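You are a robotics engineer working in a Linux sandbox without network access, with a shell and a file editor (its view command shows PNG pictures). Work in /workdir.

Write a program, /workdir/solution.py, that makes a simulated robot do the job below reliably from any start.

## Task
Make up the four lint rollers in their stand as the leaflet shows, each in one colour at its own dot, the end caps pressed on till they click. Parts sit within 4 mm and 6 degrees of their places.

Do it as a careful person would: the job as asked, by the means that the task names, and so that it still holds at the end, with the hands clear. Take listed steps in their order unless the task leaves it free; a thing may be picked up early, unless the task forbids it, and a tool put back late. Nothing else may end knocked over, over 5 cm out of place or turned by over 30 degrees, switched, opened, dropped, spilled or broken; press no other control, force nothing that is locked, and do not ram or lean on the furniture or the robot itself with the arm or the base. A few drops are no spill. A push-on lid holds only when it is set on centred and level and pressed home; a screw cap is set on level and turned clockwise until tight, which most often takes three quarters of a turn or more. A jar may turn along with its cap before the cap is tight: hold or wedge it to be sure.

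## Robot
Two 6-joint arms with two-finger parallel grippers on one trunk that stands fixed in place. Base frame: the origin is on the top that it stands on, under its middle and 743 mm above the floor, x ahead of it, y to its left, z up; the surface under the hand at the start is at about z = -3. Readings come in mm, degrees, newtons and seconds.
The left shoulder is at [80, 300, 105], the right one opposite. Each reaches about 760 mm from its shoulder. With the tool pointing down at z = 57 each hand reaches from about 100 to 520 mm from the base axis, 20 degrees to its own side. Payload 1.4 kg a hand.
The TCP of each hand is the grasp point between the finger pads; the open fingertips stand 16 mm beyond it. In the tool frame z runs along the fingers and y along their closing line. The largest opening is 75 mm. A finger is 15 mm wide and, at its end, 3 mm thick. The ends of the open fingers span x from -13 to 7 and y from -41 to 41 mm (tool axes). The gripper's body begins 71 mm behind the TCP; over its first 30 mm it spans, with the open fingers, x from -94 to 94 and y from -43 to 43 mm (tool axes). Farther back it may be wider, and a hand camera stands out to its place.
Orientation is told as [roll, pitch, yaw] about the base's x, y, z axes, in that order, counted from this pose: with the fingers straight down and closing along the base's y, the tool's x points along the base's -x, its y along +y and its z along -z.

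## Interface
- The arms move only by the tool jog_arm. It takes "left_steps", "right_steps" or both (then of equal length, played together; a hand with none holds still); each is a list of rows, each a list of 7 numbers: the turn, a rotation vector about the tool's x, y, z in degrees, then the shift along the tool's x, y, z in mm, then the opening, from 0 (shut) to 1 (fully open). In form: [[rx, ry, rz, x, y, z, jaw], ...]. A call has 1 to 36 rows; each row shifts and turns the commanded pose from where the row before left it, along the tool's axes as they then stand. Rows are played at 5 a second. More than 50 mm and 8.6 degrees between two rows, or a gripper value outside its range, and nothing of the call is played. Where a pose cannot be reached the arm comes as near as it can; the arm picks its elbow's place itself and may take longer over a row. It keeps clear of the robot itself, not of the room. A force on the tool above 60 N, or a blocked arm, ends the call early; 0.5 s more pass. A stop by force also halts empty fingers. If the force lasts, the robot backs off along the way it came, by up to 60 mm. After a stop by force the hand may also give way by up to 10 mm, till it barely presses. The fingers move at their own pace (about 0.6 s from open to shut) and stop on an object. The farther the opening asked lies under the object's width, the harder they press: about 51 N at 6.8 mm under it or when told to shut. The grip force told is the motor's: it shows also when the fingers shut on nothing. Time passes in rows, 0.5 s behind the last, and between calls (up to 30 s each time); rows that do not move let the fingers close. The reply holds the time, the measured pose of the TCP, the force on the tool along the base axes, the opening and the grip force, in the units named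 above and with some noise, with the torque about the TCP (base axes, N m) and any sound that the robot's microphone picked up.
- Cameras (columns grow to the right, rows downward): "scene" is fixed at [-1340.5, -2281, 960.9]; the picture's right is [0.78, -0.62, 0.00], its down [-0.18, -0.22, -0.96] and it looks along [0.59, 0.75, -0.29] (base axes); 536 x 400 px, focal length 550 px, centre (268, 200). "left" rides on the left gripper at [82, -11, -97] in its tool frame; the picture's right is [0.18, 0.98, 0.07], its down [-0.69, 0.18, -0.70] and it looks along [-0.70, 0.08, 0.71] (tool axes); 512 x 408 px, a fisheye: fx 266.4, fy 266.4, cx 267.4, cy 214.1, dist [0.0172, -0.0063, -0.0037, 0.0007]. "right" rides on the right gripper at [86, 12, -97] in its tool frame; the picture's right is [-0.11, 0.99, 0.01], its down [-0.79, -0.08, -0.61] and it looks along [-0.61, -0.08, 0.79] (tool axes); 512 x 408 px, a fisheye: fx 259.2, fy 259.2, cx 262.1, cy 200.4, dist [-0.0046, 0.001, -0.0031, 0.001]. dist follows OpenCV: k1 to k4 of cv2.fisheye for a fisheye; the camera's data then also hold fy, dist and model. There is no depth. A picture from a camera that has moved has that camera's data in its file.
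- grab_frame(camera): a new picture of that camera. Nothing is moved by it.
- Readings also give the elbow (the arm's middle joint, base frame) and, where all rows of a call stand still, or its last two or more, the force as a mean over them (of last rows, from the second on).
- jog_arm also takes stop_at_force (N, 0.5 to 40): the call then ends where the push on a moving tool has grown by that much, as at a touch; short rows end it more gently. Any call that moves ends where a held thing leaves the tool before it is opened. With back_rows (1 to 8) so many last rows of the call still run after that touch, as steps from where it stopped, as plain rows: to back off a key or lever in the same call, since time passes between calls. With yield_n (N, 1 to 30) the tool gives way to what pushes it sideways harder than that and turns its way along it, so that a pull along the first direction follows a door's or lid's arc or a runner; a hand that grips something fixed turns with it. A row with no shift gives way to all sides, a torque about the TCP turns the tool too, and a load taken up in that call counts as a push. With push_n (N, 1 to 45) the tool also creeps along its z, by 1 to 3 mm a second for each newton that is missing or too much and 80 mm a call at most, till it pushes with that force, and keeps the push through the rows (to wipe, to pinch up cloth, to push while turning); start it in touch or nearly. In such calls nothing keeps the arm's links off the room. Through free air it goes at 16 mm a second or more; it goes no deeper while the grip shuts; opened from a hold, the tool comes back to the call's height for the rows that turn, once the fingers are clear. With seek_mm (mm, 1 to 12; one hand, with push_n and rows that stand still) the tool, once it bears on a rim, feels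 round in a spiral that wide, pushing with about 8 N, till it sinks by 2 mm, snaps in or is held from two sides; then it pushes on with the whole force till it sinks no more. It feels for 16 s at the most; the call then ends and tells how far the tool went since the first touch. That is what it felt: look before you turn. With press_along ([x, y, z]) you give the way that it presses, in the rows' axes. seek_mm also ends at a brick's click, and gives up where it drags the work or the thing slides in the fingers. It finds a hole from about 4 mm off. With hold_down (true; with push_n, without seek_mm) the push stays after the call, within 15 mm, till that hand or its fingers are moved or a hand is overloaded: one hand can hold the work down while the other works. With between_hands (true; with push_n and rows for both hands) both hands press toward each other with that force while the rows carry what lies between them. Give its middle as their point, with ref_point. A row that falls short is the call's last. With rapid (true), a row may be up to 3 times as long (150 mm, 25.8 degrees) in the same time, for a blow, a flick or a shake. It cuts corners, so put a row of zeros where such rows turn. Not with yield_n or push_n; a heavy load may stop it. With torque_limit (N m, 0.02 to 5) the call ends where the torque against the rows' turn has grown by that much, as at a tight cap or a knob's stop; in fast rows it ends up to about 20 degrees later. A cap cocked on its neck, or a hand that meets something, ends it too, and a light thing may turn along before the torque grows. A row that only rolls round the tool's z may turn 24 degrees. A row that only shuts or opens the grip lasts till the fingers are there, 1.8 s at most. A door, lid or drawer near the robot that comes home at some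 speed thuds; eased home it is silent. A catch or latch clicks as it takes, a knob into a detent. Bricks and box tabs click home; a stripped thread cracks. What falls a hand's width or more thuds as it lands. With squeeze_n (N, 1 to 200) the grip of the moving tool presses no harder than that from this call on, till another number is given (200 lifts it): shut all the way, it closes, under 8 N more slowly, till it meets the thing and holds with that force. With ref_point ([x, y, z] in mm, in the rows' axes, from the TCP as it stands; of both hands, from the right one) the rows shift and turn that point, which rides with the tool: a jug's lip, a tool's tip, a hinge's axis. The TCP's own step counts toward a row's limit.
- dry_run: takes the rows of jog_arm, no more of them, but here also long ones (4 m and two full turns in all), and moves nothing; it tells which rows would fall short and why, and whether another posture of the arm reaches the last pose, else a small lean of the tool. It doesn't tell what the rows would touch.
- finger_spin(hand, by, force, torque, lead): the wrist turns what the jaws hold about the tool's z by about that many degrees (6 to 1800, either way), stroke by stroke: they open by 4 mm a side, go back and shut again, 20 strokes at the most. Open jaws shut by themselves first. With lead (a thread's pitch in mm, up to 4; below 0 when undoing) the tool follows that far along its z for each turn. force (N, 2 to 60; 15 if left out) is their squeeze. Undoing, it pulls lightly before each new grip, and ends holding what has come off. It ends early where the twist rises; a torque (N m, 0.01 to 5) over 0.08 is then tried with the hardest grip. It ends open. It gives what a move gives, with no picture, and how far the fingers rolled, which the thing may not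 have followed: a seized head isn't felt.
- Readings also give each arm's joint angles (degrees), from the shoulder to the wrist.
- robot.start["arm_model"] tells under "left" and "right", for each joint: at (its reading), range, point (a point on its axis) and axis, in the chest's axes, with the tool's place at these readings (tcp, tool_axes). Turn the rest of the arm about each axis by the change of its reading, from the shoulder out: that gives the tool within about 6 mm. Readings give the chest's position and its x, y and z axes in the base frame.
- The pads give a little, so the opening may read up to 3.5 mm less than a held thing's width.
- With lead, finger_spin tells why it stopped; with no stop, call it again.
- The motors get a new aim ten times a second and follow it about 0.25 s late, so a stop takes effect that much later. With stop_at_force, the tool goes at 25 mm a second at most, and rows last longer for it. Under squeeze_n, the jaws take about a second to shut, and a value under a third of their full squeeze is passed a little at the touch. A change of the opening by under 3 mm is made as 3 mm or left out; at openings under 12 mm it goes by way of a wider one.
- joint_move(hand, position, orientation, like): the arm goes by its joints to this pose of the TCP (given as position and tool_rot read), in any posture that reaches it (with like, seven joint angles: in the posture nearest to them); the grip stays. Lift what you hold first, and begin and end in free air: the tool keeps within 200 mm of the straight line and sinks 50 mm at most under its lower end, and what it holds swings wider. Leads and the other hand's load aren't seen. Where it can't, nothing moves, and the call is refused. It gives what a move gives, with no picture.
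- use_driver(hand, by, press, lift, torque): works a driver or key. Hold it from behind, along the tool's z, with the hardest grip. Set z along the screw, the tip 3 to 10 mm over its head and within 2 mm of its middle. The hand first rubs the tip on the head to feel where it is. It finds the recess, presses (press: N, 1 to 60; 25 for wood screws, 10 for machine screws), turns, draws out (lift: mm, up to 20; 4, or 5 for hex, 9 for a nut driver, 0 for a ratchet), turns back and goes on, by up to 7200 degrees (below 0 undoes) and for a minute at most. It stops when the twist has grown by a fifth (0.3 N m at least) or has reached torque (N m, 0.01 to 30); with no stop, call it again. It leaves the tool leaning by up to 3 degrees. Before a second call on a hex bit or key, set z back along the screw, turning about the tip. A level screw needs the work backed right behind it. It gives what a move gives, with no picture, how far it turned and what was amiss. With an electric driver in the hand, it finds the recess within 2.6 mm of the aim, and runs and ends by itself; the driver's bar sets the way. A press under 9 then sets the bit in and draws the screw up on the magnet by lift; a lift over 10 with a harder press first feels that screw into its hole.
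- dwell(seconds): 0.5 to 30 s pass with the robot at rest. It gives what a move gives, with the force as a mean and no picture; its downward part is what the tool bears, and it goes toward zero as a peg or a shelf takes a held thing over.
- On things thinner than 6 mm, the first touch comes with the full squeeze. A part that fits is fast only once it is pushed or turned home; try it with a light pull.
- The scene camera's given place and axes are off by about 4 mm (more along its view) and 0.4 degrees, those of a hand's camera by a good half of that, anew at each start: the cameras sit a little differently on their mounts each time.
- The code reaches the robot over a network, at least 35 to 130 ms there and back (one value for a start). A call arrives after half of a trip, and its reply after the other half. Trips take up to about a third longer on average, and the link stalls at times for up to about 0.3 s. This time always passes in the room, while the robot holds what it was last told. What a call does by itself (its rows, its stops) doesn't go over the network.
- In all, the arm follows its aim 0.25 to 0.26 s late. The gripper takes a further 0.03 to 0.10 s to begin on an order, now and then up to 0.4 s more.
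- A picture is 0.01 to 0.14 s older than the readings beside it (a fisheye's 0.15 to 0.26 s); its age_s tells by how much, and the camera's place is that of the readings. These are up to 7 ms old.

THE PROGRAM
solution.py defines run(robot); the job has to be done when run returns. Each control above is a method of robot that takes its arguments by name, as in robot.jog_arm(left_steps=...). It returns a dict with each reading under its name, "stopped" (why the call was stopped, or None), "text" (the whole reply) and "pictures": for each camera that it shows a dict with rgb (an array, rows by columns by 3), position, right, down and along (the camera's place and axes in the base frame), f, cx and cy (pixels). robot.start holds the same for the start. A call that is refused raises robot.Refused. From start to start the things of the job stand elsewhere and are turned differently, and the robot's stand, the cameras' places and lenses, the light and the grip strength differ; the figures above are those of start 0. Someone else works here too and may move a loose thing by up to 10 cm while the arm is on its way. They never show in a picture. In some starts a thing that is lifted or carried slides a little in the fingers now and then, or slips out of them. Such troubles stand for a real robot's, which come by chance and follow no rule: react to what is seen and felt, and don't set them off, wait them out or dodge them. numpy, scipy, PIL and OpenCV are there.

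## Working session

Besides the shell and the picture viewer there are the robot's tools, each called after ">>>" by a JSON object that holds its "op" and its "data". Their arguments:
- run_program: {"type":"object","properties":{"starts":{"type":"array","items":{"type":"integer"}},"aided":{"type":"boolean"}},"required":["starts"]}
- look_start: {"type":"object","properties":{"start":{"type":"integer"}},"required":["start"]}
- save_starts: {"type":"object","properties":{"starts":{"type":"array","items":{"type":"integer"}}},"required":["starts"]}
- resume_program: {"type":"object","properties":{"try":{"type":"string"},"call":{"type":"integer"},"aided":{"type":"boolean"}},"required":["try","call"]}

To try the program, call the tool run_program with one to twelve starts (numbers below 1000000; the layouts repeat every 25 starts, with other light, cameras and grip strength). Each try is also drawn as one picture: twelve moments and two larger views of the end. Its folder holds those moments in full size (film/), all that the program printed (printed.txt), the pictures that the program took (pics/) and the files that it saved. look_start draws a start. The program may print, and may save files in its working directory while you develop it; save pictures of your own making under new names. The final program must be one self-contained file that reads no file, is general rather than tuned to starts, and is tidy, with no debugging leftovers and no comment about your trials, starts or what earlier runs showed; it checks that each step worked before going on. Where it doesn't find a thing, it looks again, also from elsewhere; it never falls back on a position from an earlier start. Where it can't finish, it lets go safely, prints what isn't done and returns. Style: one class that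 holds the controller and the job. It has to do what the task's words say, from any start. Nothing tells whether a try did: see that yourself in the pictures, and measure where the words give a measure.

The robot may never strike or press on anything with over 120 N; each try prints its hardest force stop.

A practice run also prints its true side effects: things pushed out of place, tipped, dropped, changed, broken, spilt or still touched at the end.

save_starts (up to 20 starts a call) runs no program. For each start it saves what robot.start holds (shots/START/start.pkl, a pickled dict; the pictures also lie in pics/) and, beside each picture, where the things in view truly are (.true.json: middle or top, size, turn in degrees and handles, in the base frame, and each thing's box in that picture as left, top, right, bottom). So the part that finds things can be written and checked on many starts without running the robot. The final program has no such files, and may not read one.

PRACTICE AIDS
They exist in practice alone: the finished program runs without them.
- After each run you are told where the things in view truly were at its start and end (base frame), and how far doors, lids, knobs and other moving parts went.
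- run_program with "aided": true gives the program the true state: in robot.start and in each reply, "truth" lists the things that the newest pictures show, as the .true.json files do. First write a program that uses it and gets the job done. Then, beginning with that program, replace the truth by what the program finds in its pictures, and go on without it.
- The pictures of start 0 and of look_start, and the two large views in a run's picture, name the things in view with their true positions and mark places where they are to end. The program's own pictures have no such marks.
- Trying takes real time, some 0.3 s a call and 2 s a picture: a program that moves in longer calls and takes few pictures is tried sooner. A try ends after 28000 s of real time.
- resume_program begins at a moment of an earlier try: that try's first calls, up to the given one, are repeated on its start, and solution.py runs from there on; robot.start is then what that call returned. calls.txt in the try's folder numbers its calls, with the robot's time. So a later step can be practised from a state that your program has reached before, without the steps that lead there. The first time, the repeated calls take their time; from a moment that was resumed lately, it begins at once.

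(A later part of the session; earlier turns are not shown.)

```bash
cd /workdir && cat src/e_plan.py; cat w_dev.py
```

```text
    # ------------------------------------------------------------------------------------------ planning

    def part(self, kind, colour):
        return next(thing for thing in self.things if (thing.kind, thing.colour) == (kind, colour))

    def seat(self, kind, colour):
        """Where this kind of part belongs on the roller of a colour, and how far above that it starts to engage."""
        if kind == "handle":
            place = socket_place(self.stand.order.index(colour)) + Z * SEAT_HEIGHT[kind]
            parent, rest = self.stand, "socketed"
        else:
            place, parent, rest = Z * SEAT_HEIGHT[kind], self.part("handle", colour), "threaded"
        return Record(name=(kind, colour), parent=parent, rest=rest, place=place, entry=ENTRY[kind] * self.scale)

    def seat_pose(self, seat):
        if seat.parent is None:
            return seat.place + Z * self.bench, seat.axes
        p, R = self.pose(seat.parent)
        return p + R @ seat.place * self.scale, R

    def way_up(self, seat):
        """The direction from which a part comes to a seat."""
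        return self.seat_pose(seat)[1][:, 2] if seat.entry else Z

    @staticmethod
    def bench_seat(rest, place, axes):
        return Record(name=None, parent=None, rest=rest, place=place, axes=axes, entry=0)

    def present_seat(self, thing):
        return self.seat(*thing.seat) if thing.seat else self.bench_seat(thing.rest, thing.p - Z * self.bench, thing.R)

    def occupant(self, kind, colour):
        return next((thing for thing in self.located() if thing.seat == (kind, colour)), None)

    def bare_spots(self, offsets, radius):
        """Spots of the bench, the best first, that have this much room round each of some offsets from them."""
        points = BENCH_GRID[::10, ::10].reshape(-1, 1, 3) + offsets
        bare = sample(cv2.blur(self.bare, (35, 35)), (points - BENCH_GRID[0, 0])[..., 1::-1] / CELL).min(1) > 0.6
        points = points[bare & (np.abs(points[:, 0] - offsets[0] - X * 300) < [220, 300, 1]).all(1)]
        spots = points[:, 0] - offsets[0]
        room = np.min([distance(points + Z * (self.bench + 5), *shape)
                       for distance, shape, _ in self.surroundings(self.arms["left"]).shapes], (0, 2))
        chosen = []
        for i in np.argsort(length(spots - X * 300) / 8 - np.minimum(room, 100)):
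            if room[i] > radius and all(length(spots[i] - spot) > 55 for spot in chosen):
                chosen.append(spots[i])
        return chosen

    def free_sockets(self):
        return [self.seat("handle", colour) for colour in COLOURS if not self.occupant("handle", colour)]

    def spare_seats(self, thing):
        """Where a part can wait for another grip: standing on the bench, or a handle in a free socket or lying."""
        room = RADIUS[thing.kind] + 18
        if thing.kind != "handle":
            return [self.bench_seat("standing", spot, np.eye(3)) for spot in self.bare_spots([0 * Z], room)[:12]]
        seats = self.free_sockets()
        for R in [] if thing.seat and seats else turn(2, np.arange(0, 360, 30)) @ turn(1, HANDLE_SLANT):
            line = np.outer(np.linspace(0, HEIGHT["handle"], 8) - GRIP_BULGE, R[:, 2]) * self.scale
            seats += [self.bench_seat("lying", spot + line[0] + Z * (RADIUS["handle"] * self.scale + 1), R)
                      for spot in self.bare_spots(line * [1, 1, 0], room)[:1]]
        return seats

    def grips(self, kind):
        """Ways to hold a kind of part: tool poses in its frame, with its width there and how awkward each is."""
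        ways = []
        if kind in ("ring", "cap"):
            for lean in (-25, -18, -10, 0, *range(10, 50, 5)):
                ahead, _, up = tool_axes(0, lean)
                point = Z * (HEIGHT[kind] / 5 - np.min(FINGER[0] @ up)) - X * (ahead @ [1.5 + lean / 9, 0, 16])
                ways.append((point, lean, RADIUS[kind], abs(lean - 35) / 60))
        elif kind == "handle":
            for height, radius, cost in ((GRIP_BULGE, RADIUS[kind], 0), (112, ROD_RADIUS, 0.7),
                                         (185, ROD_RADIUS, 1.2)):
                ways += [(Z * height * self.scale - 6 * tool_axes(0, lean)[:, 2], lean, radius, cost)
                         for lean in (-105, -90, -75, -60, *range(20, 105, 5), 115, 130)]
        else:
            ways = [(Z * height * self.scale, lean, RADIUS[kind], abs(height - 55) / 70 + abs(lean - 45) / 80)
                    for height in (45, 60, 75, 90) for lean in (-20, 0, 20, 32, 42, 50, 58, 65, 72)]
        points, leans, radii, costs = map(np.array, zip(*ways))
        return Record(p=points, R=tool_axes(0 * leans, leans), width=2 * radii * self.scale, cost=costs)

    def rate(self, arm, p, R, opening, near):
        """Merit and postures of candidate motions, each a row of points with one rotation; -inf if impossible."""
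        q = joint_angles(arm, p, R[..., None, :, :])
        room = joint_room(arm, q).min(-1)
        merit, able = np.full(room.shape, -np.inf), (room > -2) & (np.abs(R[..., 2, 1]) < 0.14)
        if able.any():
            balls, around = gripper_balls(min(opening, FULL_OPENING), arm.mount[0]), self.surroundings(arm, near, [])
            gap = self.clearance(arm, q[able].reshape(-1, 6), balls, around, True).reshape(able.sum(), -1).min(1)
            twist = np.abs(q[able][:, 0, 4:]) @ [1 / 200, 1 / 400] + 30 * R[able][:, 2, 1] ** 2
            ease = 1.5 * np.sqrt(np.clip(gap / 16, 0, 1)) + 0.8 * np.sqrt(np.clip(room[able] / 10, 0, 1)) - twist
            cramped = np.maximum(3 - gap, 0) + np.maximum(1 - room[able], 0)
            failed = sum(np.exp(-(length(q[able][:, 0] - posture) / 18) ** 2) for posture in arm.failures)
            merit[able] = np.where(gap > -2, ease - cramped - failed, -np.inf)
        return merit, q

    @staticmethod
    def approaches(arm, p, axis, step):
        """Frames round a part's axis; the first has a level y, for an upright part across the arm's line of reach."""
        return frames_about(axis, p - FOOT[arm.hand] - Z * p[2] if abs(axis[2]) > 0.99 else -Z, step)

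    def pickings(self, arm, thing, grips):
        """For each grip, the best way for an arm to take a part where it now rests; some may be taken by either end."""
        p, R = self.pose(thing)
        ends = [1] if thing.kind in ("handle", "cap") else [end for end in (1, -1) if end * R[2, 2] > -0.7]
        frames = np.vstack([self.approaches(arm, p, end * R[:, 2], 10) for end in ends])
        upended = np.repeat(ends, 36) < 0
        feet = p + np.outer(upended, R[:, 2]) * HEIGHT[thing.kind] * self.scale
        points, tools = feet + np.einsum("fij,gj->gfi", frames, grips.p), frames @ grips.R[:, None]
        back = tools[..., 2] * BACK_OFF[thing.kind]
        motions = np.stack([points, points - back / 2, points - back, points + Z * LIFT / 2, points + Z * LIFT], 2)
        merit, q = self.rate(arm, motions, tools, grips.width.max() + GRASP_ROOM, [thing.slot])
        return [Record(merit=merit[g, f] - grips.cost[g], postures=q[g, f], width=grips.width[g], upended=upended[f],
                       p=(points[g, f] - p) @ R, R=R.T @ tools[g, f]) for g, f in enumerate(merit.argmax(1))]

    def placings(self, arm, thing, grips, seat, step=6):
        """For each grip, the best way for an arm to bring a part to a seat and to leave it, backward or upward.

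        Where the hand can't go all the way down, the part slides the last bit by itself.
        """
        p, R = self.seat_pose(seat)
        frames = self.approaches(arm, p, R[:, 2], step)
        points, tools = p + np.einsum("fij,gj->gfi", frames, grips.p), frames @ grips.R[:, None]
        near = [other.slot for other in self.things if other is thing or (
            seat.rest == "threaded" and (other is seat.parent or other.parent is seat.parent))]
        slides, best = SLIDES[thing.kind] if seat.entry else [0], [Record(merit=-np.inf)] * len(points)
        for upward, slide in product((False, True), slides):
            cost = (slide - slides[0]) / 25 + 0.8 * upward
            if max(placing.merit for placing in best) + cost > 3.3:
                continue
            lowest, away = points + Z * slide, (Z if upward else -tools[..., 2]) * BACK_OFF[thing.kind]
            way_down = np.linspace(lowest, points + Z * (seat.entry + ARRIVAL[thing.kind]), 4, axis=2)
            motions = np.concatenate([way_down, np.stack([lowest + away / 2, lowest + away], 2)], 2)
            merit, q = self.rate(arm, motions, tools, grips.width.max() + RELEASE_ROOM, near)
            for g, f in enumerate(merit.argmax(1)):
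                if merit[g, f] - cost > best[g].merit:
                    best[g] = Record(merit=merit[g, f] - cost, postures=q[g, f], R=tools[g, f], slide=slide,
                                     upward=upward)
        return best

    def placing_as_held(self, arm, seat):
        axis = arm.held.R[:, 2]
        R = frames_about(axis, np.cross(Y, axis), 360)[0]
        grip = Record(p=-arm.held.p[None] @ R, R=R.T[None], width=np.array([arm.width]))
        return self.placings(arm, arm.held, grip, seat, step=2)[0]

    def best_pressing(self, cap):
        """The arm and the way to press on a cap that load the wrist least and leave its joints room to push."""
        top = self.pose(cap)[0] + Z * HEIGHT["cap"] * self.scale
        R = tool_axes(*np.mgrid[0:360:5, 10:50:2].reshape(2, -1))
        motions = (top - R @ FINGERTIPS)[:, None] + np.outer([0, 28], Z)
        near = [thing.slot for thing in self.things if thing is cap.parent or thing.parent is cap.parent]
        ways = []
        for arm in self.arms.values():
            merit, q = self.rate(arm, motions, R, 0, near)
            for i in np.flatnonzero(merit > -np.inf):
                lead = deflection(arm_chain(arm, q[i, 0]), top, -Z * 30)
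                lack = max(q[i, 0, 3] + lead[3] - JOINT_STOPS[1, 3], 0)
                ways.append((merit[i] - length(lead) / 8 - lack / 3, arm, Record(R=R[i], postures=q[i])))
        if not ways:
            raise RuntimeError(f"neither arm can press on the {cap.colour} cap")
        return max(ways, key=lambda way: way[0])[1:]

    def best_move(self, things, seat):
        """The best way to bring one of some like parts to a seat with one grip; None if there is none."""
        grips, moves = self.grips(things[0].kind), []
        for arm in self.arms.values():
            pickings = [self.pickings(arm, thing, grips) for thing in things]
            able = np.flatnonzero(np.max([[picking.merit for picking in row] for row in pickings], 0) > -np.inf)
            if len(able):
                placings = self.placings(arm, things[0], Record(p=grips.p[able], R=grips.R[able], width=grips.width),
                                         seat)
                moves += [Record(merit=row[g].merit + placing.merit, arm=arm, thing=thing, seat=seat, picking=row[g],
                                 placing=placing) for thing, row in zip(things, pickings)
                          for g, placing in zip(able, placings)]
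        return max((move for move in moves if move.merit > -np.inf), key=lambda move: move.merit, default=None)

    def best_relay(self, thing, goal):
        """The best move to a spare seat from which a part can go on toward its goal; None if there is none."""
        relays, before = [], dict(vars(thing))
        for seat in self.spare_seats(thing):
            lying = seat.rest == "lying"
            move = not (lying and any(relay.seat.entry and relay.merit > -1 for relay in relays)) and self.best_move(
                [thing], seat)
            if move:
                thing.parent, thing.rest, (thing.p, thing.R) = None, seat.rest, self.seat_pose(seat)
                onward = [self.best_move([thing], stage) for stage in [goal] + lying * self.free_sockets()]
                vars(thing).update(before)
                if any(onward):
                    move.merit = min(move.merit, max(step.merit for step in onward if step)) - 1 - 2.5 * lying
                    relays.append(move)
        return max(relays, key=lambda move: move.merit, default=None)

    def next_move(self, kind, colours):
        """What to move next so that the rollers of these colours get their part of this kind."""
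        direct, awkward = [], []
        free = [colour for colour in colours if not self.occupant(kind, colour)]
        for colour in free or colours:
            things = [thing for thing in self.located() if thing.kind == kind
                      and (thing.colour == colour or (thing.colour == "grey" and not thing.seat))]
            move = self.best_move(things, self.seat(kind, colour)) if free else None
            direct += [move] if move else []
            awkward += [] if move and move.merit > EASY else [(thing, colour, move) for thing in things]
        easy = [move for move in direct if move.merit > EASY]
        if kind != "handle" and easy:
            return min(easy, key=lambda move: move.merit)
        for thing, colour, move in awkward:
            relay = self.best_relay(thing, self.seat(kind, colour))
            if relay and (not move or relay.merit > move.merit):
                return relay
            if move and thing.seat:
                return move
        fair = [move for move in direct if move.merit > 0]
        if fair:
            return max(fair, key=lambda move: (bool(move.thing.seat),
                                               length(self.seat_pose(move.seat)[0] - SHOULDER[move.arm.hand])))
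        for thing, colour, move in awkward:
            move = (not move or move.picking.merit < 0) and self.clearing_move(thing) or move
            if move:
                return move
        raise RuntimeError(f"neither arm can bring the {thing.colour} {kind} to its place")

    def clearing_move(self, thing):
        """A move that takes away a part that stands in the way of this one; None if there is none."""
        p = self.pose(thing)[0]
        others = [other for other in self.located() if other.rest == "standing" and other.kind in ORDER
                  and other is not thing and length(other.p - p) < 170]
        for other in sorted(others, key=lambda other: length(other.p - p) - HEIGHT[other.kind]):
            for seat in self.spare_seats(other):
                move = length(seat.place - p) > 170 and self.best_move([other], seat)
                if move and move.merit > 0:
                    return move
        return None

import pickle,time,traceback,os
np.set_printoptions(precision=2,suppress=True,linewidth=200)
DR=[];SETBACKS=3;RESUME=None
class Proxy:
    def __init__(s,robot): s.r=robot;s.n=0;s.start=robot.start;s.Refused=robot.Refused
    def __getattr__(s,name):
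        def call(**k):
            s.n+=1;r=getattr(s.r,name)(**k)
            extra=[l for l in r['text'].split('\n') if l and not l.startswith(('t:','left_','right_','chest','left joints','right joints','stops so'))] if name!='grab_frame' else []
            if extra: P('  !!',name,*extra)
            return r
        return call
def P(*a): print(RB.n,*a,file=LOG,flush=True)
def nm(t): return t.colour[0]+t.kind+(str(t.slot//6%4) if t.colour=='grey' else '')
class Dev(RollerJob):
    def picture(s,arm):
        pic=s.robot.grab_frame(camera=arm.hand)['pictures'][arm.hand];rb=s.robot;s.robot=Record(grab_frame=lambda camera:{'pictures':{camera:pic}})
        v=super().picture(arm);s.robot=rb;v.n=RB.n
        if len(SV)<22 and not RESUME:
            SV.append(dict(h=arm.hand,r=s.reading,pic=pic,slack=arm.slack))
            if len(SV)==22: pickle.dump(dict(log=SV,start=RB.start),open('log.pkl','wb'))
        else: pickle.dump((s.state(False),arm.hand,pic),open('v%04d.pkl'%RB.n,'wb'))
        return v
    def state(s,full=True): return {k:v for k,v in vars(s).items() if k!='robot' and (full or k!='bare')}
    def survey(s):
        if RESUME:
            return
        super().survey();P('SURVEY bench %.1f scale %.3f'%(s.bench,s.scale),'missing',[nm(t) for t in s.things if not t.rest])
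    def study(s,v):
        super().study(v);h=[a.held for a in s.arms.values() if a.held]
        P('  look',v.arm.hand,'seen',sum(x is True for x in v.seen.values()),'missed',*[nm(t) for t in s.things if v.seen.get(t.slot) is False],
          *([('| held',v.seen[h[0].slot]),h[0].p,h[0].R[:,2]] if h else []));return v
    def carry_out(s,m):
        pickle.dump(s.state(),open('c%04d.pkl'%RB.n,'wb'))
        P('MOVE t=%.0f real=%.0f'%(s.reading['t'],time.time()-T0),nm(m.thing),m.arm.hand,m.seat.name or m.seat.place,'merit %.1f lean %.0f h %.0f slide %d'%(m.merit,angle_between(m.picking.R[:,2],-Z),m.picking.p[2],m.placing.slide),m.thing.p.round(),m.placing.postures[0].round())
        try: super().carry_out(m)
        except RuntimeError as e: P('SETBACK',e,[f.name for f in traceback.extract_tb(e.__traceback__)]);raise
        P(' placed',*s.offset_from(m.seat,m.thing),'tilt %.1f'%angle_between(s.pose(m.thing)[1][:,2],Z))
    def drive(s,arm,path,free=True):
        q0=arm.q.copy();super().drive(arm,path,free);DR.append((RB.n,arm.hand,arm.held and arm.held.kind,free,q0,path[-1]-s.joint_errors(arm,path[-1]),arm.command.copy(),arm.q.copy()))
    def push_down(s,arm):
        s.pushing=True;r=super().push_down(arm);s.pushing=False;return r
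    def press_on(s,cap):
        pickle.dump(s.state(),open('c%04d.pkl'%RB.n,'wb'));P('PRESS',cap.colour)
        try: super().press_on(cap)
        except RuntimeError as e: P('SETBACK',e,[f.name for f in traceback.extract_tb(e.__traceback__)]);raise
    def play(s,arm,*a,**k):
        super().play(arm,*a,**k)
        if getattr(s,'pushing',0): p,R=s.read_pose(arm.hand);P('   push',(p+R@FINGERTIPS).round(1),s.reading[arm.hand+'_contact_force'],(arm.command-arm.q).round(1),arm.command[3].round())
    def set_jaws(s,arm,*a):
        super().set_jaws(arm,*a);P(' jaws',np.array(a),arm.opening,s.reading[arm.hand+'_gripper_force'])
    def glide(s,arm,p,R,*a,**k):
        super().glide(arm,p,R,*a,**k);P('   glide',p.round(1),'err',(s.pose(arm)[0]-p).round(1),'F',s.reading[arm.hand+'_contact_force'])
    def offset_from(s,seat,thing):
        r=super().offset_from(seat,thing);P('    over mouth %.1f'%(r[0]-seat.entry),r[1][:2]);return r
def run(robot):
    global RB,LOG,SV,T0
    RB,LOG,SV,T0=Proxy(robot),open('log.txt','w'),[],time.time()
    if RESUME:
        import base64,zlib
        j=Dev.__new__(Dev);j.robot=RB;vars(j).update(pickle.loads(zlib.decompress(base64.b64decode(CKPT))));RB.n=int(RESUME[-8:-4])
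        for t in j.things: vars(t).setdefault('home',False)
        P('RESUME',[j.read_pose(h)[0]-robot.start[h+'_position'] for h in SIDE if h+'_position' in robot.start])
    else: j=Dev(RB)
    try: j.run() if hasattr(j,'run') else j.work()
    except Exception as e: P(traceback.format_exc());print('EXC',repr(e))
    pickle.dump(j.state(),open('c%04d.pkl'%RB.n,'wb'));pickle.dump(DR,open('drives.pkl','wb'));P('END real=%.0f'%(time.time()-T0))
```

```bash
cd /workdir && cat src/b_vision.py; cat lg.sh; cat st.py; cat t72.py; ls runs | tail -30
```

```text
# ---------------------------------------------------------------------------------------------------- pictures

# How much it counts if a thing of one tint (rows) shows another (columns), as it may in gloss, shade or cast light.
LIKENESS = np.array([[1, 0.25, 0, 0, 0, 0, 0], [0, 1, 0, 0, 0, 0, 0], [0, 0, 1, 0, 0, 0, 0],
                     [0.5, 0, 0.5, 1, 0.4, 0, 0], [0.5, 0, 0.6, 0.5, 1, 0, 0], [0.4, 0.6, 0.4, 0, 0, 1, 0],
                     [0.5, 0.4, 0, 0, 0, 0, 1]])
CELL = 2.0
BENCH_GRID = np.stack(np.meshgrid(np.arange(-70, 780, CELL), np.arange(-800, 640, CELL), [0.0], indexing="ij"),
                      -1)[:, :, 0].astype(np.float32)


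def lens_stretch(lens, angle):
    k, square = lens["dist"], angle * angle
    return 1 + square * (k[0] + square * (k[1] + square * (k[2] + square * k[3])))


def project(lens, points):
    """Fisheye pixels of points that are given in the camera's frame."""
    out = np.hypot(points[..., 0], points[..., 1]) + 1e-9
    angle = np.minimum(np.arctan2(out, points[..., 2]), 1.4)
    stretch = angle * lens_stretch(lens, angle) / out
    return points[..., :2] * stretch[..., None] * [lens["f"], lens["fy"]] + [lens["cx"], lens["cy"]]


def pixel_rays(lens, pixels):
    flat = (np.asarray(pixels, float) - [lens["cx"], lens["cy"]]) / [lens["f"], lens["fy"]]
    angle = out = length(flat)[..., None] + 1e-9
    for _ in range(10):
        angle = out / lens_stretch(lens, angle)
    return np.concatenate([flat * np.sin(angle) / out, np.cos(angle)], -1)


def pixels_of(view, points):
    return project(view.lens, (points - view.p) @ view.R)


def on_level(view, pixels, height):
    """Where the rays through these pixels meet the level plane at this height."""
    rays = pixel_rays(view.lens, pixels) @ view.R.T
    return view.p + rays * ((height - view.p[2]) / np.minimum(rays[..., 2:], -0.01))


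def sample(image, pixels, interpolation=cv2.INTER_LINEAR):
    """The image's values at a row or a grid of pixels; zero outside of it."""
    grid = np.asarray(pixels, np.float32)
    values = cv2.remap(image, grid.reshape(-1, grid.shape[-2], 2), None, interpolation)
    return values.reshape(grid.shape[:-1] + image.shape[2:])


def develop(picture, mount, opening, palettes):
    """Balance a picture on the grey of the fingers, name each pixel's tint and mark where the room is seen.

    A palette holds a picture's colour cast and the bench's tone; those of earlier pictures steady this one's.
    In gloss or shade a colour is hard to tell from wood or the bench: the paints count it, the tints don't.
    """
    image = picture["rgb"].astype(np.float32)
    gripper = np.zeros(image.shape[:2], np.uint8)
    for corners in gripper_pieces(opening):
        for face in corners[ConvexHull(corners).simplices]:
            border = np.linspace(face, np.roll(face, -1, 0), 8, axis=1).reshape(-1, 3)
            cv2.fillPoly(gripper, [project(picture, (border - mount[0]) @ mount[1]).round().astype(np.int32)], 1)
    rows, columns = np.indices(gripper.shape)
    radius = np.hypot(columns - picture["cx"], rows - picture["cy"]).astype(int)
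    brightness = np.bincount(radius.ravel(), image.mean(2).ravel()) / np.maximum(np.bincount(radius.ravel()), 1)
    lit = radius < np.flatnonzero(brightness > 0.3 * brightness[200:240].mean())[-1] - 5
    lit[:3] = lit[-3:] = lit[:, :3] = lit[:, -3:] = False
    smooth = cv2.GaussianBlur(image, (0, 0), 0.9)
    fingers = smooth[(cv2.erode(gripper, np.ones((21, 21))) > 0) & lit]
    palette = Record(cast=np.median((fingers + 1) / (fingers.mean(1, keepdims=True) + 1), 0))
    cast = np.median([each.cast for each in palettes + [palette]], 0)
    tone = np.log(smooth / cast + 4)
    warm, cold = tone[..., 0] - tone[..., 1], tone[..., 2] - tone[..., 1]
    room = lit & (cv2.dilate(gripper, np.ones((13, 13))) == 0)
    likely = room & (warm < -0.16) & (warm + cold > -0.8) & (cold < 0.15)
    palette.bench = np.vstack([np.column_stack([warm[likely], cold[likely]])[::1000], [-0.28, -0.07]])
    bench = np.median(np.vstack([each.bench for each in palettes + [palette]]), 0)
    hue = np.degrees(np.arctan2(-cold, warm))
    vivid = length(np.diff(np.sqrt(smooth / cast + 3), axis=2))
    vivid /= np.clip(np.median(vivid[likely]), 0.9, 1.7) if likely.sum() > 3000 else 1.2
    tints = np.zeros(gripper.shape, np.uint8)
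    for tint, where in (("bench", warm * bench[0] + cold * bench[1] > 0.55 * bench @ bench),
                        ("wood", warm - cold > 0.3),
                        ("red", (np.abs(hue) <= 38) & ((warm > 0.45) | (vivid > 1.9))),
                        ("orange", (hue > 38) & (warm > 0.3) & (warm - cold > 0.88)),
                        ("green", (hue > 110) & (hue < 170) & (vivid > 1.65)),
                        ("green", (warm < -0.3) & (cold < -0.22) & (warm + cold < min(bench.sum() - 0.36, -0.78))),
                        ("blue", (hue < -100) & (hue > -170) & ((cold > 0.3) | (vivid > 1.6)))):
        tints[where] = TINTS.index(tint)
    paints = tints.copy()
    for tint, where in (("orange", (tints == TINTS.index("wood")) & (vivid > 1.5)),
                        ("green", (hue > 110) & (cold * bench[0] - warm * bench[1] > 0.14 * length(bench))),
                        ("blue", (hue < -100) & (cold > 0.21))):
        paints[where] = TINTS.index(tint)
    lens = {key: picture[key] for key in ("f", "fy", "cx", "cy", "dist")}
    return Record(lens=lens, image=image / cast, tints=tints, paints=paints, vivid=vivid, lit=lit.astype(np.uint8),
                  room=room.astype(np.uint8), dark=float(np.median(fingers)), palette=palette)


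def edge_candidates(view, edge, reach):
    """For each outline point, the offsets along its normal of the likeliest edges, and how good they are."""
    steps = np.arange(-reach - 3, reach + 3.1, 0.5)
    line = edge.pixels[:, None] + steps[:, None] * edge.normals[:, None]
    along = edge.normals[:, None, ::-1] * [1, -1]
    colours = cv2.blur(sum(sample(view.image, line + k * along) for k in (-1.2, 0, 1.2)) / 3, (3, 1))
    change = np.roll(colours, -2, 1) - np.roll(colours, 2, 1)
    slope = length(change - 0.55 * change.mean(2, keepdims=True))
    contrast = slope / (colours.mean(2) + 12)
    own = LIKENESS[edge.tints[:, None], sample(view.paints, line, cv2.INTER_NEAREST)]
    inside = np.maximum(np.roll(own, 4, 1), np.roll(own, 6, 1))
    outside = np.minimum(np.roll(own, -4, 1), np.roll(own, -5, 1)) == 1
    vivid = sample(view.vivid, line)
    doubt = np.where(edge.tints[:, None] == TINTS.index("grey"), np.where(edge.creases, 1.0, 0.7)[:, None],
                     np.roll(vivid, -5, 1) < 0.75 * np.roll(vivid, 5, 1))
    before, after = np.roll(slope, 1, 1), np.roll(slope, -1, 1)
    peak = (slope >= before) & (slope > after) & (contrast > 0.05) & (np.abs(steps) <= reach)
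    merit = peak * inside * np.where(outside, doubt, 1) * contrast / (contrast + 0.12)
    offsets = steps + 0.25 * (after - before) / np.maximum(2 * slope - before - after, 1e-6)
    best = np.argsort(-merit, 1)[:, :4]
    merit = np.take_along_axis(merit, best, 1)
    return np.where(merit > 0, np.take_along_axis(offsets, best, 1), 0), merit


def own_paint(view, edge, offsets=0):
    """Which points of an outline, moved outward by the offsets, have the thing's own paint just inside."""
    inward = np.subtract(offsets, [[1.5], [3]])[..., None] * edge.normals
    return (sample(view.paints, edge.pixels + inward, cv2.INTER_NEAREST) == edge.tints).any(0)


def match_edges(jacobian, offsets, merit, starts, widths):
    """The change, in standard deviations, that lays the outline best onto the edges, and each point's edge."""
    change = starts
    for width in widths:
        miss = offsets - (change @ jacobian.T)[..., None]
        fit = merit * np.exp(-0.5 * (miss / width) ** 2)
        weights = fit.max(2)
        chosen = offsets[np.arange(len(offsets)), fit.argmax(2)]
        weighted = jacobian.T * (4 * weights / width ** 2)[:, None]
        change = np.linalg.solve(weighted @ jacobian + np.eye(starts.shape[1]), weighted @ chosen[..., None])[..., 0]
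    best = np.argmax(weights.sum(1) - 0.1 * np.sum(change ** 2, 1))
    return change[best], chosen[best], weights[best]


def round_blobs(view):
    """The whole, roundish patches of each colour in a picture."""
    blobs = []
    inner = cv2.erode(view.room, np.ones((5, 5)))
    brightness = cv2.GaussianBlur(view.image.max(2), (0, 0), 0.8)
    for colour in COLOURS:
        mask = cv2.morphologyEx((view.paints == TINTS.index(colour)).astype(np.uint8), cv2.MORPH_OPEN, np.ones((3, 3)))
        for border in cv2.findContours(mask, cv2.RETR_EXTERNAL, cv2.CHAIN_APPROX_NONE)[0]:
            pixels = border[:, 0]
            if cv2.contourArea(border) < 40 or not inner[pixels[:, 1], pixels[:, 0]].all():
                continue
            centre, axes, angle = cv2.fitEllipse(border)
            shape = turn(2, angle)[:2, :2] * axes / 2
            if min(axes) < 0.35 * max(axes) or np.std(length((pixels - centre) @ np.linalg.inv(shape).T)) > 0.075:
                continue
            disc = np.mgrid[-0.4:0.41:0.05, -0.4:0.41:0.05].reshape(2, -1).T @ shape.T + centre
            middle = sample(brightness, disc)
            blobs.append(Record(view=view, colour=colour, centre=np.array(centre), border=pixels,
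                                holed=middle.min() < 0.62 * np.percentile(middle, 75)))
    return blobs


def name_blob(blob, bench):
    """Which kind of part a blob is, judged by its size on the bench, and where its middle lies; else None."""
    for kind in ["ring"] if blob.holed else ["cap", "dot"]:
        height = bench + PROFILES[kind][:, 1].mean()
        middle = on_level(blob.view, blob.centre, height)
        sight = unit(middle - blob.view.p)
        width = np.ptp(on_level(blob.view, blob.border, height) @ unit(np.cross(sight, Z)))
        if sight[2] < -0.42 and 0.72 < width / (2 * RADIUS[kind]) < 1.3:
            return kind, middle
    return None


def gather_blobs(blobs, bench, tolerance):
    """For each kind and colour, the groups of blobs that the pictures place alike, the best attested first."""
    sightings, groups = {}, {}
    for blob in blobs:
        named = name_blob(blob, bench)
        if named:
            sightings.setdefault((named[0], blob.colour), []).append((blob, named[1]))
    for key, seen in sightings.items():
        places = np.array([place for _, place in seen])
        votes = np.array([unit(place - blob.view.p)[2] ** 2 for blob, place in seen])
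        near, groups[key] = length(places[:, None] - places) < tolerance, []
        while votes.any() and len(groups[key]) < 5:
            members = np.flatnonzero(near[np.argmax(near @ votes)] & (votes > 0))
            groups[key].append(Record(blobs=[seen[i][0] for i in members], place=np.median(places[members], 0)))
            votes[members] = 0
    return groups


def row_of_dots(groups):
    """The four dots, in the order of the colours, that stand in the most even row of the right length; else None."""
    rows = []
    for choice in product(*[groups.get(("dot", colour), []) for colour in COLOURS]):
        dots = np.array([group.place for group in choice])
        steps = np.diff(dots[np.argsort(dots @ (dots[1] - dots[0]))], axis=0)
        unevenness = length(steps - steps.mean(0)).max()
        if unevenness < 8 and abs(length(steps.mean(0)) / SOCKET_PITCH - 1) < 0.2:
            rows.append((unevenness, dots))
    return min(rows, key=lambda row: row[0])[1] if rows else None


def plan_view(view, height):
    """Pixels of the bench grid raised to this height, and where the picture shows them well."""
    points = BENCH_GRID + np.float32(Z * height - view.p)
    pixels = project(view.lens, points @ view.R.astype(np.float32)).astype(np.float32)
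    steep = view.p[2] - height > 0.27 * length(points)
    return pixels, (sample(view.room, pixels, cv2.INTER_NEAREST) > 0) & steep


def tint_shares(views, height):
    """For each cell at this height, the share of the pictures that show each tint there, and how many show it."""
    counts = np.zeros((len(TINTS),) + BENCH_GRID.shape[:2], np.float32)
    for view in views:
        pixels, seen = plan_view(view, height)
        counts += (sample(view.tints, pixels, cv2.INTER_NEAREST) == np.arange(len(TINTS))[:, None, None]) & seen
    total = counts.sum(0)
    return dict(zip(TINTS, counts / np.maximum(total, 1))), total


def lying_handle(share, scale):
    """Foot and direction of the patch that is most like a handle in a map of one colour's share; else None."""
    feet = BENCH_GRID[(cv2.blur(share, (5, 5)) > 0.4) & (np.indices(share.shape).sum(0) % 2 == 0)][:3000, None]
    frames, score = turn(2, np.arange(0, 360, 1.5)), np.zeros((len(feet), 1))
    if not len(feet):
        return None
    probes = [(-6, 0, -2), (HEIGHT["handle"] + 6, 0, -2)]
    for along in np.linspace(4, HEIGHT["handle"] - 4, 18):
        radius = RADIUS["handle"] if along < GRIP_LENGTH else ROD_RADIUS
        probes += [(along, side * (radius - 4.5 * weight), weight) for side in (1, -1) for weight in (1, -1)]
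    for along, across, weight in probes:
        cells = (feet + frames @ [along, across, 0] * scale - BENCH_GRID[0, 0])[..., 1::-1] / CELL
        score = score + weight / 36 * sample(share, cells)
    foot, heading = np.unravel_index(score.argmax(), score.shape)
    return (feet[foot, 0].astype(float), frames[heading, :, 0]) if score.max() > 0.35 else None


def upright_tubes(views, bench, scale):
    """Likely places of upright cores and refills, best first: their rims coincide when seen at their own height."""
    top = bench + HEIGHT["core"] * scale
    slopes, count = np.zeros((2,) + BENCH_GRID.shape[:2], np.float32), 0
    for view in views:
        pixels, seen = plan_view(view, top)
        slope = np.array(np.gradient(sample(np.log(view.image.mean(2) + 8), pixels)))
        slopes += seen * slope / (np.hypot(*slope) + 0.06)
        count = count + seen
    slopes /= count + 0.7
    grey = np.min([cv2.blur(np.where(seen > 0, shares["grey"], 0.8).astype(np.float32), (9, 9))
                   for shares, seen in (tint_shares(views, height) for height in (top - 5, (top + bench) / 2))], 0)
    offsets = np.mgrid[-15:16, -15:16] * CELL
    distance = np.hypot(*offsets) + 1e-9

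    def rim(radius):
        band = np.exp(-0.5 * ((distance - radius * scale) / 1.3) ** 2)
        return sum(cv2.filter2D(slopes[i], -1, band * offsets[i] / distance / band.sum()) for i in (0, 1))

    scores = {"core": rim(PROFILES["core"][0, 0]), "refill": (rim(PROFILES["refill"][0, 0] - 0.7)
                                                                - rim(RADIUS["refill"] + 0.7)) / 1.5}
    found = []
    for kind, score in scores.items():
        score = score * (grey > 0.75)
        for cell in np.argwhere((score > 0.15) & (score == cv2.dilate(score, np.ones((15, 15))))):
            found.append((score[tuple(cell)], kind, BENCH_GRID[tuple(cell)] + Z * bench))
    return [(kind, place) for _, kind, place in sorted(found, key=lambda entry: -entry[0])]


def lying_tubes(views, kind, bench, scale):
    """Likely feet and directions of a core or refill that has fallen over, best first: grey patches of its size."""
    radius, half = RADIUS[kind] * scale, HEIGHT[kind] * scale / 2
    shares, seen = tint_shares(views, bench + radius)
    grey = np.where(seen > 0, shares["grey"] ** 2, 0.5).astype(np.float32)
    frames, scores = turn(2, np.arange(0, 180, 6)), []
    for frame in frames:
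        along, across = np.abs(np.tensordot(frame[:2, :2].T, np.mgrid[-35:36, -35:36] * CELL, 1))
        outside = np.maximum(along - half, across - radius)
        body, border = outside < 0, np.abs(outside - 6) < 4
        scores.append(cv2.filter2D(grey, -1, body / body.sum() - border / border.sum()))
    score, heading = np.max(scores, 0), np.argmax(scores, 0)
    cells = map(tuple, np.argwhere((score > 0.3) & (score == cv2.dilate(score, np.ones((15, 15))))))
    return [(BENCH_GRID[cell] + Z * (bench + radius) - half * frames[heading[cell], :, 0], frames[heading[cell], :, 0])
            for cell in sorted(cells, key=lambda cell: -score[cell])[:6]]


def leaflet_boxes(views, bench, tubes):
    """Boxes round the leaflets that lean back behind the work, from the straight edges where they meet the bench."""
    paper, bare = np.zeros((2,) + BENCH_GRID.shape[:2])
    for view in views:
        pixels, seen = plan_view(view, bench)
        free = np.ones_like(view.room)
        for tube in tubes:
            rims = [tube + turn(2, np.arange(0, 360, 30)) @ [28, 0, height] for height in (0, 55, 110)]
            cv2.fillConvexPoly(free, cv2.convexHull(pixels_of(view, np.vstack(rims)).astype(np.int32)), 0)
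        seen &= sample(free, pixels, cv2.INTER_NEAREST) > 0
        tints = sample(view.tints, pixels, cv2.INTER_NEAREST)
        paper += seen & (tints == TINTS.index("grey")) & (sample(view.image.mean(2), pixels) > 2 * view.dark)
        bare += seen & (tints == TINTS.index("bench"))
    bare, paper = bare > 0.25 * paper, paper > 4 * bare
    front = BENCH_GRID[paper & np.roll(paper, -3, 0) & ~np.roll(paper, 1, 0) & np.roll(bare, 4, 0)].astype(float)
    front = front[front[:, 0] > 330]
    boxes = []
    while len(front) > 25:
        normals = turn(2, np.arange(-35, 35.1, 0.5)) @ X
        depths = (normals @ front.T / 2).astype(int) + 400
        votes = np.array([np.convolve(np.bincount(row, minlength=1200), np.ones(3), "same") for row in depths])
        i, depth = np.unravel_index(votes.argmax(), votes.shape)
        if votes[i, depth] < 25:
            break
        normal, along = normals[i], np.cross(Z, normals[i])
        on_line = front[np.abs(depths[i] - depth) <= 1]
        front = front[np.abs(depths[i] - depth) > 5]
        origin = normal * np.mean(on_line @ normal)
        spots = np.arange(-900, 700, 4.0)
        behind = origin + 12 * normal + spots[:, None] * along
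        gaps = spots[sample(cv2.blur(bare.astype(np.float32), (5, 5)),
                            (behind - BENCH_GRID[0, 0])[:, 1::-1] / CELL) > 0.6]
        gaps = np.r_[spots[0], gaps, spots[-1]]
        for k in np.flatnonzero(np.histogram(on_line @ along, gaps)[0] >= 12):
            R = np.column_stack([normal, along, Z]) @ turn(1, 31)
            half = np.array([60, (gaps[k + 1] - gaps[k]) / 2, 175])
            boxes.append((origin + Z * bench + along * (gaps[k] + half[1]) + R @ (half * [1, 0, 1]), R, half))
    return boxes


#!/bin/bash
for d in /workdir/runs/$1_start*; do echo "== ${d##*/} $(grep -E 'SURVEY|END' $d/log.txt | cut -c1-100 | tr '\n' ' ') moves $(grep -c MOVE $d/log.txt) pushes $(awk '/PRESS/{n=0} / push /{n++} /snap|click/{printf "%d ",n+1}' $d/log.txt)"; grep -E 'SETB|!!|Error' $d/log.txt | grep -v 'heard: snap$' | sed "s/'carry_out', //g; s/; the commanded pose is now the measured one//; s/, approached as far as the arm can//" | cut -c1-170 | head -${2:-12}; done
"""st.py batch...: engage attempts per move"""
import re,glob,sys
for b in sys.argv[1:]:
  for d in sorted(glob.glob(f'/workdir/runs/{b}_start*')):
    t=open(d+'/log.txt').read();o={}
    for m in re.split(r'(?m)^(?=\d+ (?:MOVE|PRESS))',t)[1:]:
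        h=m.split()
        if h[1]=='MOVE' and "('" in m.split('\n')[0]:
            n=len(re.findall(r'over mouth.*\n.*over mouth.*\n.*glide.*\n.*over mouth',m))
            o.setdefault(h[4][1:4],[]).append(str(n)+('@'+h[0] if n>2 else ''))
    print(d[14:],*['%s %s'%(k,','.join(v)) for k,v in o.items()],sep=' | ')
import glob,re,sys,numpy as np
kind=sys.argv[1]
for d in sorted(glob.glob('runs/02[468]_*')+glob.glob('runs/0[3-9]*')):
    if len(sys.argv)>2 and sys.argv[2] not in d: continue
    L=open(d+'/log.txt').read().split('\n');cur=None;rows=[];prev=None
    for i,l in enumerate(L):
        if ' MOVE ' in l: cur=[l.split()[0]] if kind in l.split()[4] else None;rows+=[cur] if cur else []
        m=re.match(r'(\d+)\s+over mouth (\S+) \[(.*)\]',l)
        if m and cur and 'glide' in L[i-1] and 'over mouth' in L[i-2] and 'over mouth' in L[i-3] and 'glide' in L[i-4]:
            f=re.search(r'F \[(.*)\]',L[i-1]).group(1).split(',')[2]
            cur.append('%s(%s)'%(m.group(2),','.join('%.1f'%float(x) for x in m.group(3).split())))
    for r in rows:
        if len(r)>2: print(d[5:],*r)
017_start1
018_start1
019_start1
020_start1
021_start1
022_start0
022_start2
022_start4
022_start5
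023_start5
024_start0
024_start2
024_start4
024_start5
025_start5
026_start10
026_start11
026_start12
026_start13
026_start5
026_start7
026_start8
026_start9
027_start9
028_start1
028_start14
028_start15
028_start16
028_start17
028_start9
```

```bash
cd /workdir && python st.py 026 028; for k in handle ring core refill cap; do echo == $k; python t72.py $k 028 | cut -c1-260 | head -14; done
```

```text
026_start10 | han 1,1,1,1 | rin 1,1,1,1 | cor 2,1,1,1 | ref 1,1,1,1 | cap 1,1,1,1
026_start11 | han 1,13@178,1,1,1 | rin 1,1,0,1,1 | cor 1,1,1,1 | ref 1,1,1,1 | cap 1,1,1,1
026_start12 | han 1,0,5@127,1,3@250,1 | rin 1,1,1,1 | cor 1,1,1,1 | ref 1,1,1,1 | cap 1,1,1,1
026_start13 | han 1,2,1,1,1,1 | rin 1,1,1,1 | cor 1,1,1,1 | ref 1,1,1,0,1 | cap 1,0,1,5@961,1
026_start5 | han 2,5@127,1,1 | rin 1,1,1,1 | cor 1,1,1,1 | ref 1,1,1,1 | cap 1,1,1,1
026_start7 | han 3@82,1,1,1,1,1 | rin 0,1,1,1,1 | cor 1,1,1,1 | ref 1,1,1,1 | cap 1,1,1,1
026_start8 | han 2,2,8@171,5@278 | rin 1,1,1,1 | cor 1,14@600,2,1,1 | ref 1,1,1,1 | cap 1,1,1,1
026_start9 | han 1,1,2,1,1,1 | rin 1,0,1,1,0
028_start1 | han 1,1,1,1,1 | rin 1,1,1,1 | cor 1,1,1,0,1 | ref 1,1,1,1 | cap 1,1,1,1
028_start14 | han 2,1,2,1,1,1 | rin 0,0,1
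028_start15 | han 1,5@112,1,12@231,1,1 | rin 1,1,1,1 | cor 1,1,1,1 | ref 1,0,2,1,1 | cap 1,2,1,0
028_start16 | han 1,1,1,1,1,1 | rin 1,1,1,1 | cor 1,1,1,1 | ref 1,0,1,1,1 | cap 1,1,1,1
028_start17 | han 2,3@127,1,1 | rin 1,1,1,1 | cor 1,1,1,1 | ref 1,1,1,1 | cap 1,1,1,1
028_start9 | han 1,1,1,1,1,1 | rin 1,1,1,0,0,0,0,1 | cor 1,1,1,1 | ref 1,1,1,1 | cap 4@1009,1,1,1
== handle
028_start14 79 -3.7(2.1,3.2) -10.2(0.6,-0.1)
028_start14 165 -4.2(1.3,1.5) -8.9(-0.4,-0.6)
028_start15 112 -4.2(0.7,-1.5) -3.5(1.1,-1.9) -3.5(0.9,-2.3) -3.8(0.9,-2.0) -10.1(-1.0,-1.6)
028_start15 231 -4.1(-0.3,-1.8) -3.8(0.7,-1.9) -1.4(1.6,-3.5) -3.8(0.3,-0.5) -3.2(0.0,-2.2) -2.5(0.8,-2.7) -4.4(0.0,-1.2) -3.3(-0.1,-2.5) -2.9(1.5,-1.4) -3.9(-0.1,-1.8) -3.9(0.1,-2.0) -4.7(0.6,-1.0)
028_start17 80 -4.2(0.7,3.0) -10.0(0.2,0.0)
028_start17 127 -4.0(0.8,3.4) -3.3(1.4,3.2) -9.9(1.0,0.1)
== ring
== core
== refill
028_start15 828 0.1(1.7,-4.3) -13.2(-0.4,1.6)
== cap
028_start15 1019 1.7(6.6,4.7) -4.7(1.0,1.1)
028_start9 1009 -1.4(0.5,-0.1) -0.6(0.7,0.5) 2.8(1.1,-2.5) -4.6(0.8,-0.6)
```

```bash
cd /workdir && awk '$1>=231 && $1<=290' runs/028_start15/log.txt | cut -c1-170 | head -70
```

```text
231   look right seen 12 missed
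231     over mouth -27.9 [-0.3   0.44]
231     over mouth -27.9 [-0.3   0.44]
231  placed -0.5495758425521814 [-0.3   0.44 -0.  ] tilt 0.2
231 MOVE t=305 real=451 bhandle left ('handle', 'blue') merit 3.9 lean 60 h 64 slide 0 [-111.   -9.   10.] [-78.  18.  26. -13. -13.  -9.]
241   look left seen 10 missed
242    glide [178.8 -23.8  76.9] err [-1.  -0.1  0.3] F [-1.3, 2.3, -0.8]
244   look left seen 9 missed
245    glide [185.  -34.2  69.8] err [-0.   0.1  0.6] F [-1.9, 1.2, 0.0]
246  jaws [ 0 35] 25.0 34.5
247    glide [185.8 -36.3 119.3] err [-0.2  0.3 -1.5] F [-0.2, -0.2, -2.3]
249   look left seen 10 missed ('| held', True) [57.    1.18 36.69] [-0.86 -0.03 -0.51]
252   look left seen 9 missed ('| held', True) [57.06  0.86 36.26] [-0.87 -0.02 -0.5 ]
254    glide [ 194.8 -182.9  109.9] err [ 0.1 -0.5  0.8] F [0.6, 0.6, 1.0]
256   look left seen 10 missed ('| held', True) [57.2  0.7 35.8] [-0.87 -0.02 -0.49]
257   look right seen 1 missed ('| held', None) [57.2  0.7 35.8] [-0.87 -0.02 -0.49]
258    glide [ 198.6 -181.6  111.7] err [-2.6 -0.4 -1.8] F [0.2, -2.9, 0.0]
259    glide [ 194.8 -182.8  103.8] err [1.7 0.5 1.3] F [-0.1, 0.0, 0.5]
259     over mouth 4.2 [1.72 0.4 ]
260    glide [ 198.6 -181.6  111.7] err [-1.6 -1.6 -0.9] F [-0.7, 0.4, -1.8]
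261    glide [ 193.9 -183.   103.8] err [ 2.7 -0.5  0.8] F [0.6, -0.1, 1.2]
261     over mouth 3.8 [ 1.97 -1.02]
262    glide [ 198.6 -181.6  111.7] err [-1.4 -1.  -1.6] F [-1.0, 0.7, -2.3]
263    glide [ 193.  -182.5  103.8] err [3.2 1.3 0.7] F [0.0, 0.1, 1.5]
263     over mouth 3.7 [1.57 1.73]
264    glide [ 198.6 -181.6  111.7] err [-1.8 -0.5 -1.5] F [-0.1, -0.5, -2.4]
265    glide [ 192.2 -183.4  103.8] err [ 1.2  0.7 -0. ] F [-0.1, 0.8, 1.3]
265     over mouth 3.0 [-1.44  0.17]
265     over mouth 3.0 [-1.44  0.17]
266    glide [ 193.5 -182.7   89.8] err [ 0.7 -1.   6.9] F [-0.1, 1.5, 3.2]
266     over mouth -4.1 [-0.33 -1.82]
267    glide [ 194.8 -182.8  109.8] err [-1.4  0.2 -0.6] F [-0.1, 0.4, -2.9]
269   look left seen 10 missed ('| held', True) [56.88  0.41 36.03] [-0.87 -0.02 -0.49]
271   look left seen 10 missed ('| held', True) [56.89  0.32 35.83] [-0.88 -0.01 -0.48]
272   look right seen 1 missed ('| held', None) [56.89  0.32 35.83] [-0.88 -0.01 -0.48]
273    glide [ 198.6 -181.4  111.5] err [-0.6 -1.  -0. ] F [1.3, -2.9, -0.6]
274    glide [ 192.2 -183.1  103.6] err [2.7 0.3 1.3] F [0.4, -0.2, 1.6]
274     over mouth 4.4 [ 0.54 -0.6 ]
274     over mouth 4.4 [ 0.54 -0.6 ]
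275    glide [ 195.  -182.8   89.6] err [-0.1 -0.5  7.2] F [-1.3, 3.8, 7.7]
275     over mouth -3.8 [ 0.66 -1.92]
276    glide [ 194.8 -182.6  109.6] err [-0.7 -0.  -1. ] F [-0.5, 0.5, -1.9]
278   look left seen 10 missed ('| held', True) [57.43  0.   34.41] [-0.89 -0.01 -0.45]
280   look left seen 10 missed ('| held', True) [57.55 -0.08 34.02] [-0.9  -0.   -0.44]
281   look right seen 1 missed ('| held', None) [57.55 -0.08 34.02] [-0.9  -0.   -0.44]
282    glide [ 198.2 -180.6  111.1] err [-0.9 -0.7 -0.6] F [1.3, -3.7, 0.8]
283    glide [ 191.9 -183.   103.2] err [ 2.6 -0.6  1.2] F [0.0, -1.5, 2.2]
283     over mouth 4.1 [ 0.3  -1.68]
283     over mouth 4.1 [ 0.3  -1.68]
284    glide [ 194.6 -183.6   89.2] err [ 0.8 -0.6  9.5] F [-1.6, 3.6, 5.6]
284     over mouth -1.4 [ 1.58 -3.53]
285    glide [ 194.4 -181.8  109.2] err [-0.8 -0.1 -1.5] F [-1.1, 0.3, -2.4]
287   look left seen 9 missed ('| held', True) [58.16 -0.35 32.73] [-0.91  0.   -0.42]
289   look left seen 9 missed ('| held', True) [58.29 -0.43 32.38] [-0.91  0.   -0.42]
290   look right seen 1 missed ('| held', None) [58.29 -0.43 32.38] [-0.91  0.   -0.42]
```

```bash
cd /workdir && grep -n -E "MOVE|SETB|look|placed" runs/028_start14/log.txt | tail -42 | cut -d: -f2- | cut -c1-150; cat dev.py
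```

```text
479   look right seen 7 missed oring
482   look right seen 6 missed oring
485   look right seen 1 missed oring
488   look right seen 6 missed bstand oring
491   look right seen 0 missed oring
494   look right seen 9 missed gcap ghandle gcore0
499   look right seen 7 missed bstand oring
502   look right seen 7 missed bstand oring
505   look right seen 6 missed bstand oring
508   look right seen 4 missed bstand oring
513   look left seen 8 missed bstand oring
516   look right seen 3 missed bstand oring
519   look right seen 5 missed bstand oring
522   look right seen 5 missed bstand oring
525   look right seen 4 missed bstand oring
528   look right seen 2 missed bstand oring
531   look right seen 6 missed oring
534   look left seen 9 missed bstand oring
537   look right seen 5 missed bstand oring
540   look right seen 6 missed bstand oring ocap
544   look left seen 10 missed bstand ghandle
547   look left seen 10 missed ghandle
550   look left seen 8 missed bstand ghandle
553   look left seen 4 missed ghandle
558   look right seen 2 missed
562   look right seen 9 missed
565   look left seen 6 missed ghandle
568   look left seen 3 missed ghandle
574   look left seen 6 missed bstand
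578   look right seen 9 missed bstand oring
586   look right seen 7 missed bstand oring
589   look right seen 5 missed bstand oring bcap
592   look right seen 7 missed bstand oring
595   look right seen 3 missed oring bcap
598   look left seen 6 missed ghandle
601   look right seen 5 missed bcap
604   look right seen 11 missed
607   look right seen 5 missed
610   look right seen 10 missed
613   look right seen 8 missed
616   look right seen 9 missed bhandle
619   look right seen 9 missed
import glob,pickle,time,sys,numpy as np,cv2,types
np.set_printoptions(precision=2,suppress=True,linewidth=200)
def source(): return ''.join(open(f).read() for f in sorted(glob.glob('/workdir/src/[a-y]_*.py')))
def load():
    open('/workdir/tmp/lib.py','w').write(source());sys.path.insert(0,'/workdir/tmp');import lib;return lib
def overlay(S,job,view,k=2,gam=0.7):
    im=cv2.resize((255*(np.clip(view.image[...,::-1],0,255)/255)**gam).astype(np.uint8),None,fx=k,fy=k,interpolation=cv2.INTER_CUBIC)
    for t in job.located():
        e=job.expected_edges(view,t,np.zeros(7))
        col={True:(0,255,255),False:(255,0,255),None:(255,255,255)}[getattr(view,'seen',{}).get(t.slot,True)]
        for u in e.pixels:
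            x,y=np.round((u+0.5)*k-0.5).astype(int);im[y:y+1+(k>2),x:x+1+(k>2)]=col
    return im[::-1,::-1]
def compare(S,job,truth):
    out=[]
    for t in truth:
        n=t['name'].split();kind={'stand':'stand','handle':'handle','ring':'ring','core':'core','refill':'refill','cap':'cap'}[n[-1]]
        c=[x for x in job.located() if x.kind==kind and (n[0] not in S.COLOURS or x.colour==n[0])]
        if not c: out.append((t['name'],np.full(3,999.)));continue
        d=[job.pose(x)[0]+job.pose(x)[1][:,2]*job.scale*S.HEIGHT['socket' if kind=='stand' else kind]/2-t['centre'] for x in c]
        out.append((t['name'],min(d,key=np.linalg.norm)))
    return out
def upgrade(st):
    arms=list(st['arms'].values())
    if len(arms[0].errors)==30:
        c=st['covariance']
        for k in (60,30): c=np.insert(np.insert(c,[k]*6,0,0),[k]*6,0,1)
        st['covariance']=c;arms[1].slot=36
        for a in arms: a.errors=np.r_[a.errors,np.zeros(6)]
        for t in st['things']: t.slot+=12
    if len(arms[0].errors)==36:
        c=st['covariance']
        for k in (60,24): c=np.insert(np.insert(c,[k]*3,0,0),[k]*3,0,1)
        for k in (24,63): c[k:k+3,k:k+3]=0.09*np.eye(3)
        st['covariance']=c;arms[1].slot=39
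        for a in arms: a.errors=np.insert(a.errors,[24]*3,0)
        for t in st['things']: t.slot+=6
        st['things'].sort(key=lambda t:['stand','handle','ring','core','refill','cap'].index(t.kind))
    return st
def job(S,st):
    j=S.RollerJob.__new__(S.RollerJob);vars(j).update(upgrade(pickle.load(open(st,'rb')) if isinstance(st,str) else st));return j
```

```bash
cd /workdir && grep -E "MOVE|SETB|look|placed" runs/028_start14/log.txt | awk '$1>=330 && $1<=478' | cut -c1-120
```

```text
333 SETBACK the right arm was held up on its way ['carry_out', 'carry_out', 'pick_up', 'travel']
333 MOVE t=445 real=626 gring right ('ring', 'green') merit 2.6 lean 35 h 19 slide 40 [380. 204.  -0.] [ 33. -32.  34.  
337 SETBACK the right arm was held up on its way ['carry_out', 'carry_out', 'pick_up', 'travel']
337 MOVE t=455 real=644 gring right ('ring', 'green') merit 2.2 lean 40 h 19 slide 30 [380. 204.  -0.] [ 28. -39.  41.  
344   look right seen 4 missed
348   look right seen 4 missed
354   look right seen 3 missed ('| held', True) [ 7.05  0.02 17.82] [-0.65 -0.01 -0.76]
358   look right seen 8 missed bcap ('| held', True) [ 6.74 -0.02 18.58] [-0.63 -0.   -0.77]
362   look right seen 8 missed bcap ('| held', True) [ 6.73 -0.02 18.58] [-0.64 -0.   -0.77]
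363   look left seen 2 missed ghandle ('| held', True) [ 6.79 -0.02 18.5 ] [-0.64 -0.   -0.77]
367   look right seen 9 missed bring ('| held', True) [ 6.8  -0.02 18.51] [-0.64 -0.   -0.77]
368   look left seen 3 missed ('| held', True) [ 6.82 -0.03 18.48] [-0.64 -0.   -0.77]
375   look left seen 2 missed gring
376   look right seen 7 missed gring rhandle ghandle
376 SETBACK the green ring does not sit in its seat ['carry_out', 'carry_out', 'set_down']
383   look right seen 5 missed bstand oring gring ocap gcap bcap rhandle
388   look right seen 8 missed gring bring gcap bcap
391   look right seen 7 missed gring bring gcap bcap
402   look right seen 2 missed oring bring gcap bcap
406   look right seen 4 missed oring bcap rhandle
411   look right seen 3 missed oring ocap bcap
415   look right seen 2 missed rhandle ghandle
418   look right seen 4 missed bstand oring rhandle
421   look right seen 3 missed bstand oring ocap rhandle
424   look right seen 8 missed ghandle
427   look right seen 5 missed ghandle
430   look right seen 8 missed ghandle
433   look right seen 7 missed
436   look right seen 7 missed bstand oring
439   look right seen 6 missed bstand oring
442   look right seen 11 missed
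445   look right seen 9 missed bstand oring
448   look right seen 5 missed gcap gcore0
452   look left seen 10 missed
455   look right seen 5 missed bstand oring
458   look right seen 8 missed bstand oring
461   look right seen 4 missed bstand oring
464   look right seen 9 missed bstand
467   look right seen 11 missed bstand
470   look right seen 4 missed oring
473   look right seen 12 missed bstand oring
476   look right seen 6 missed gcap
```

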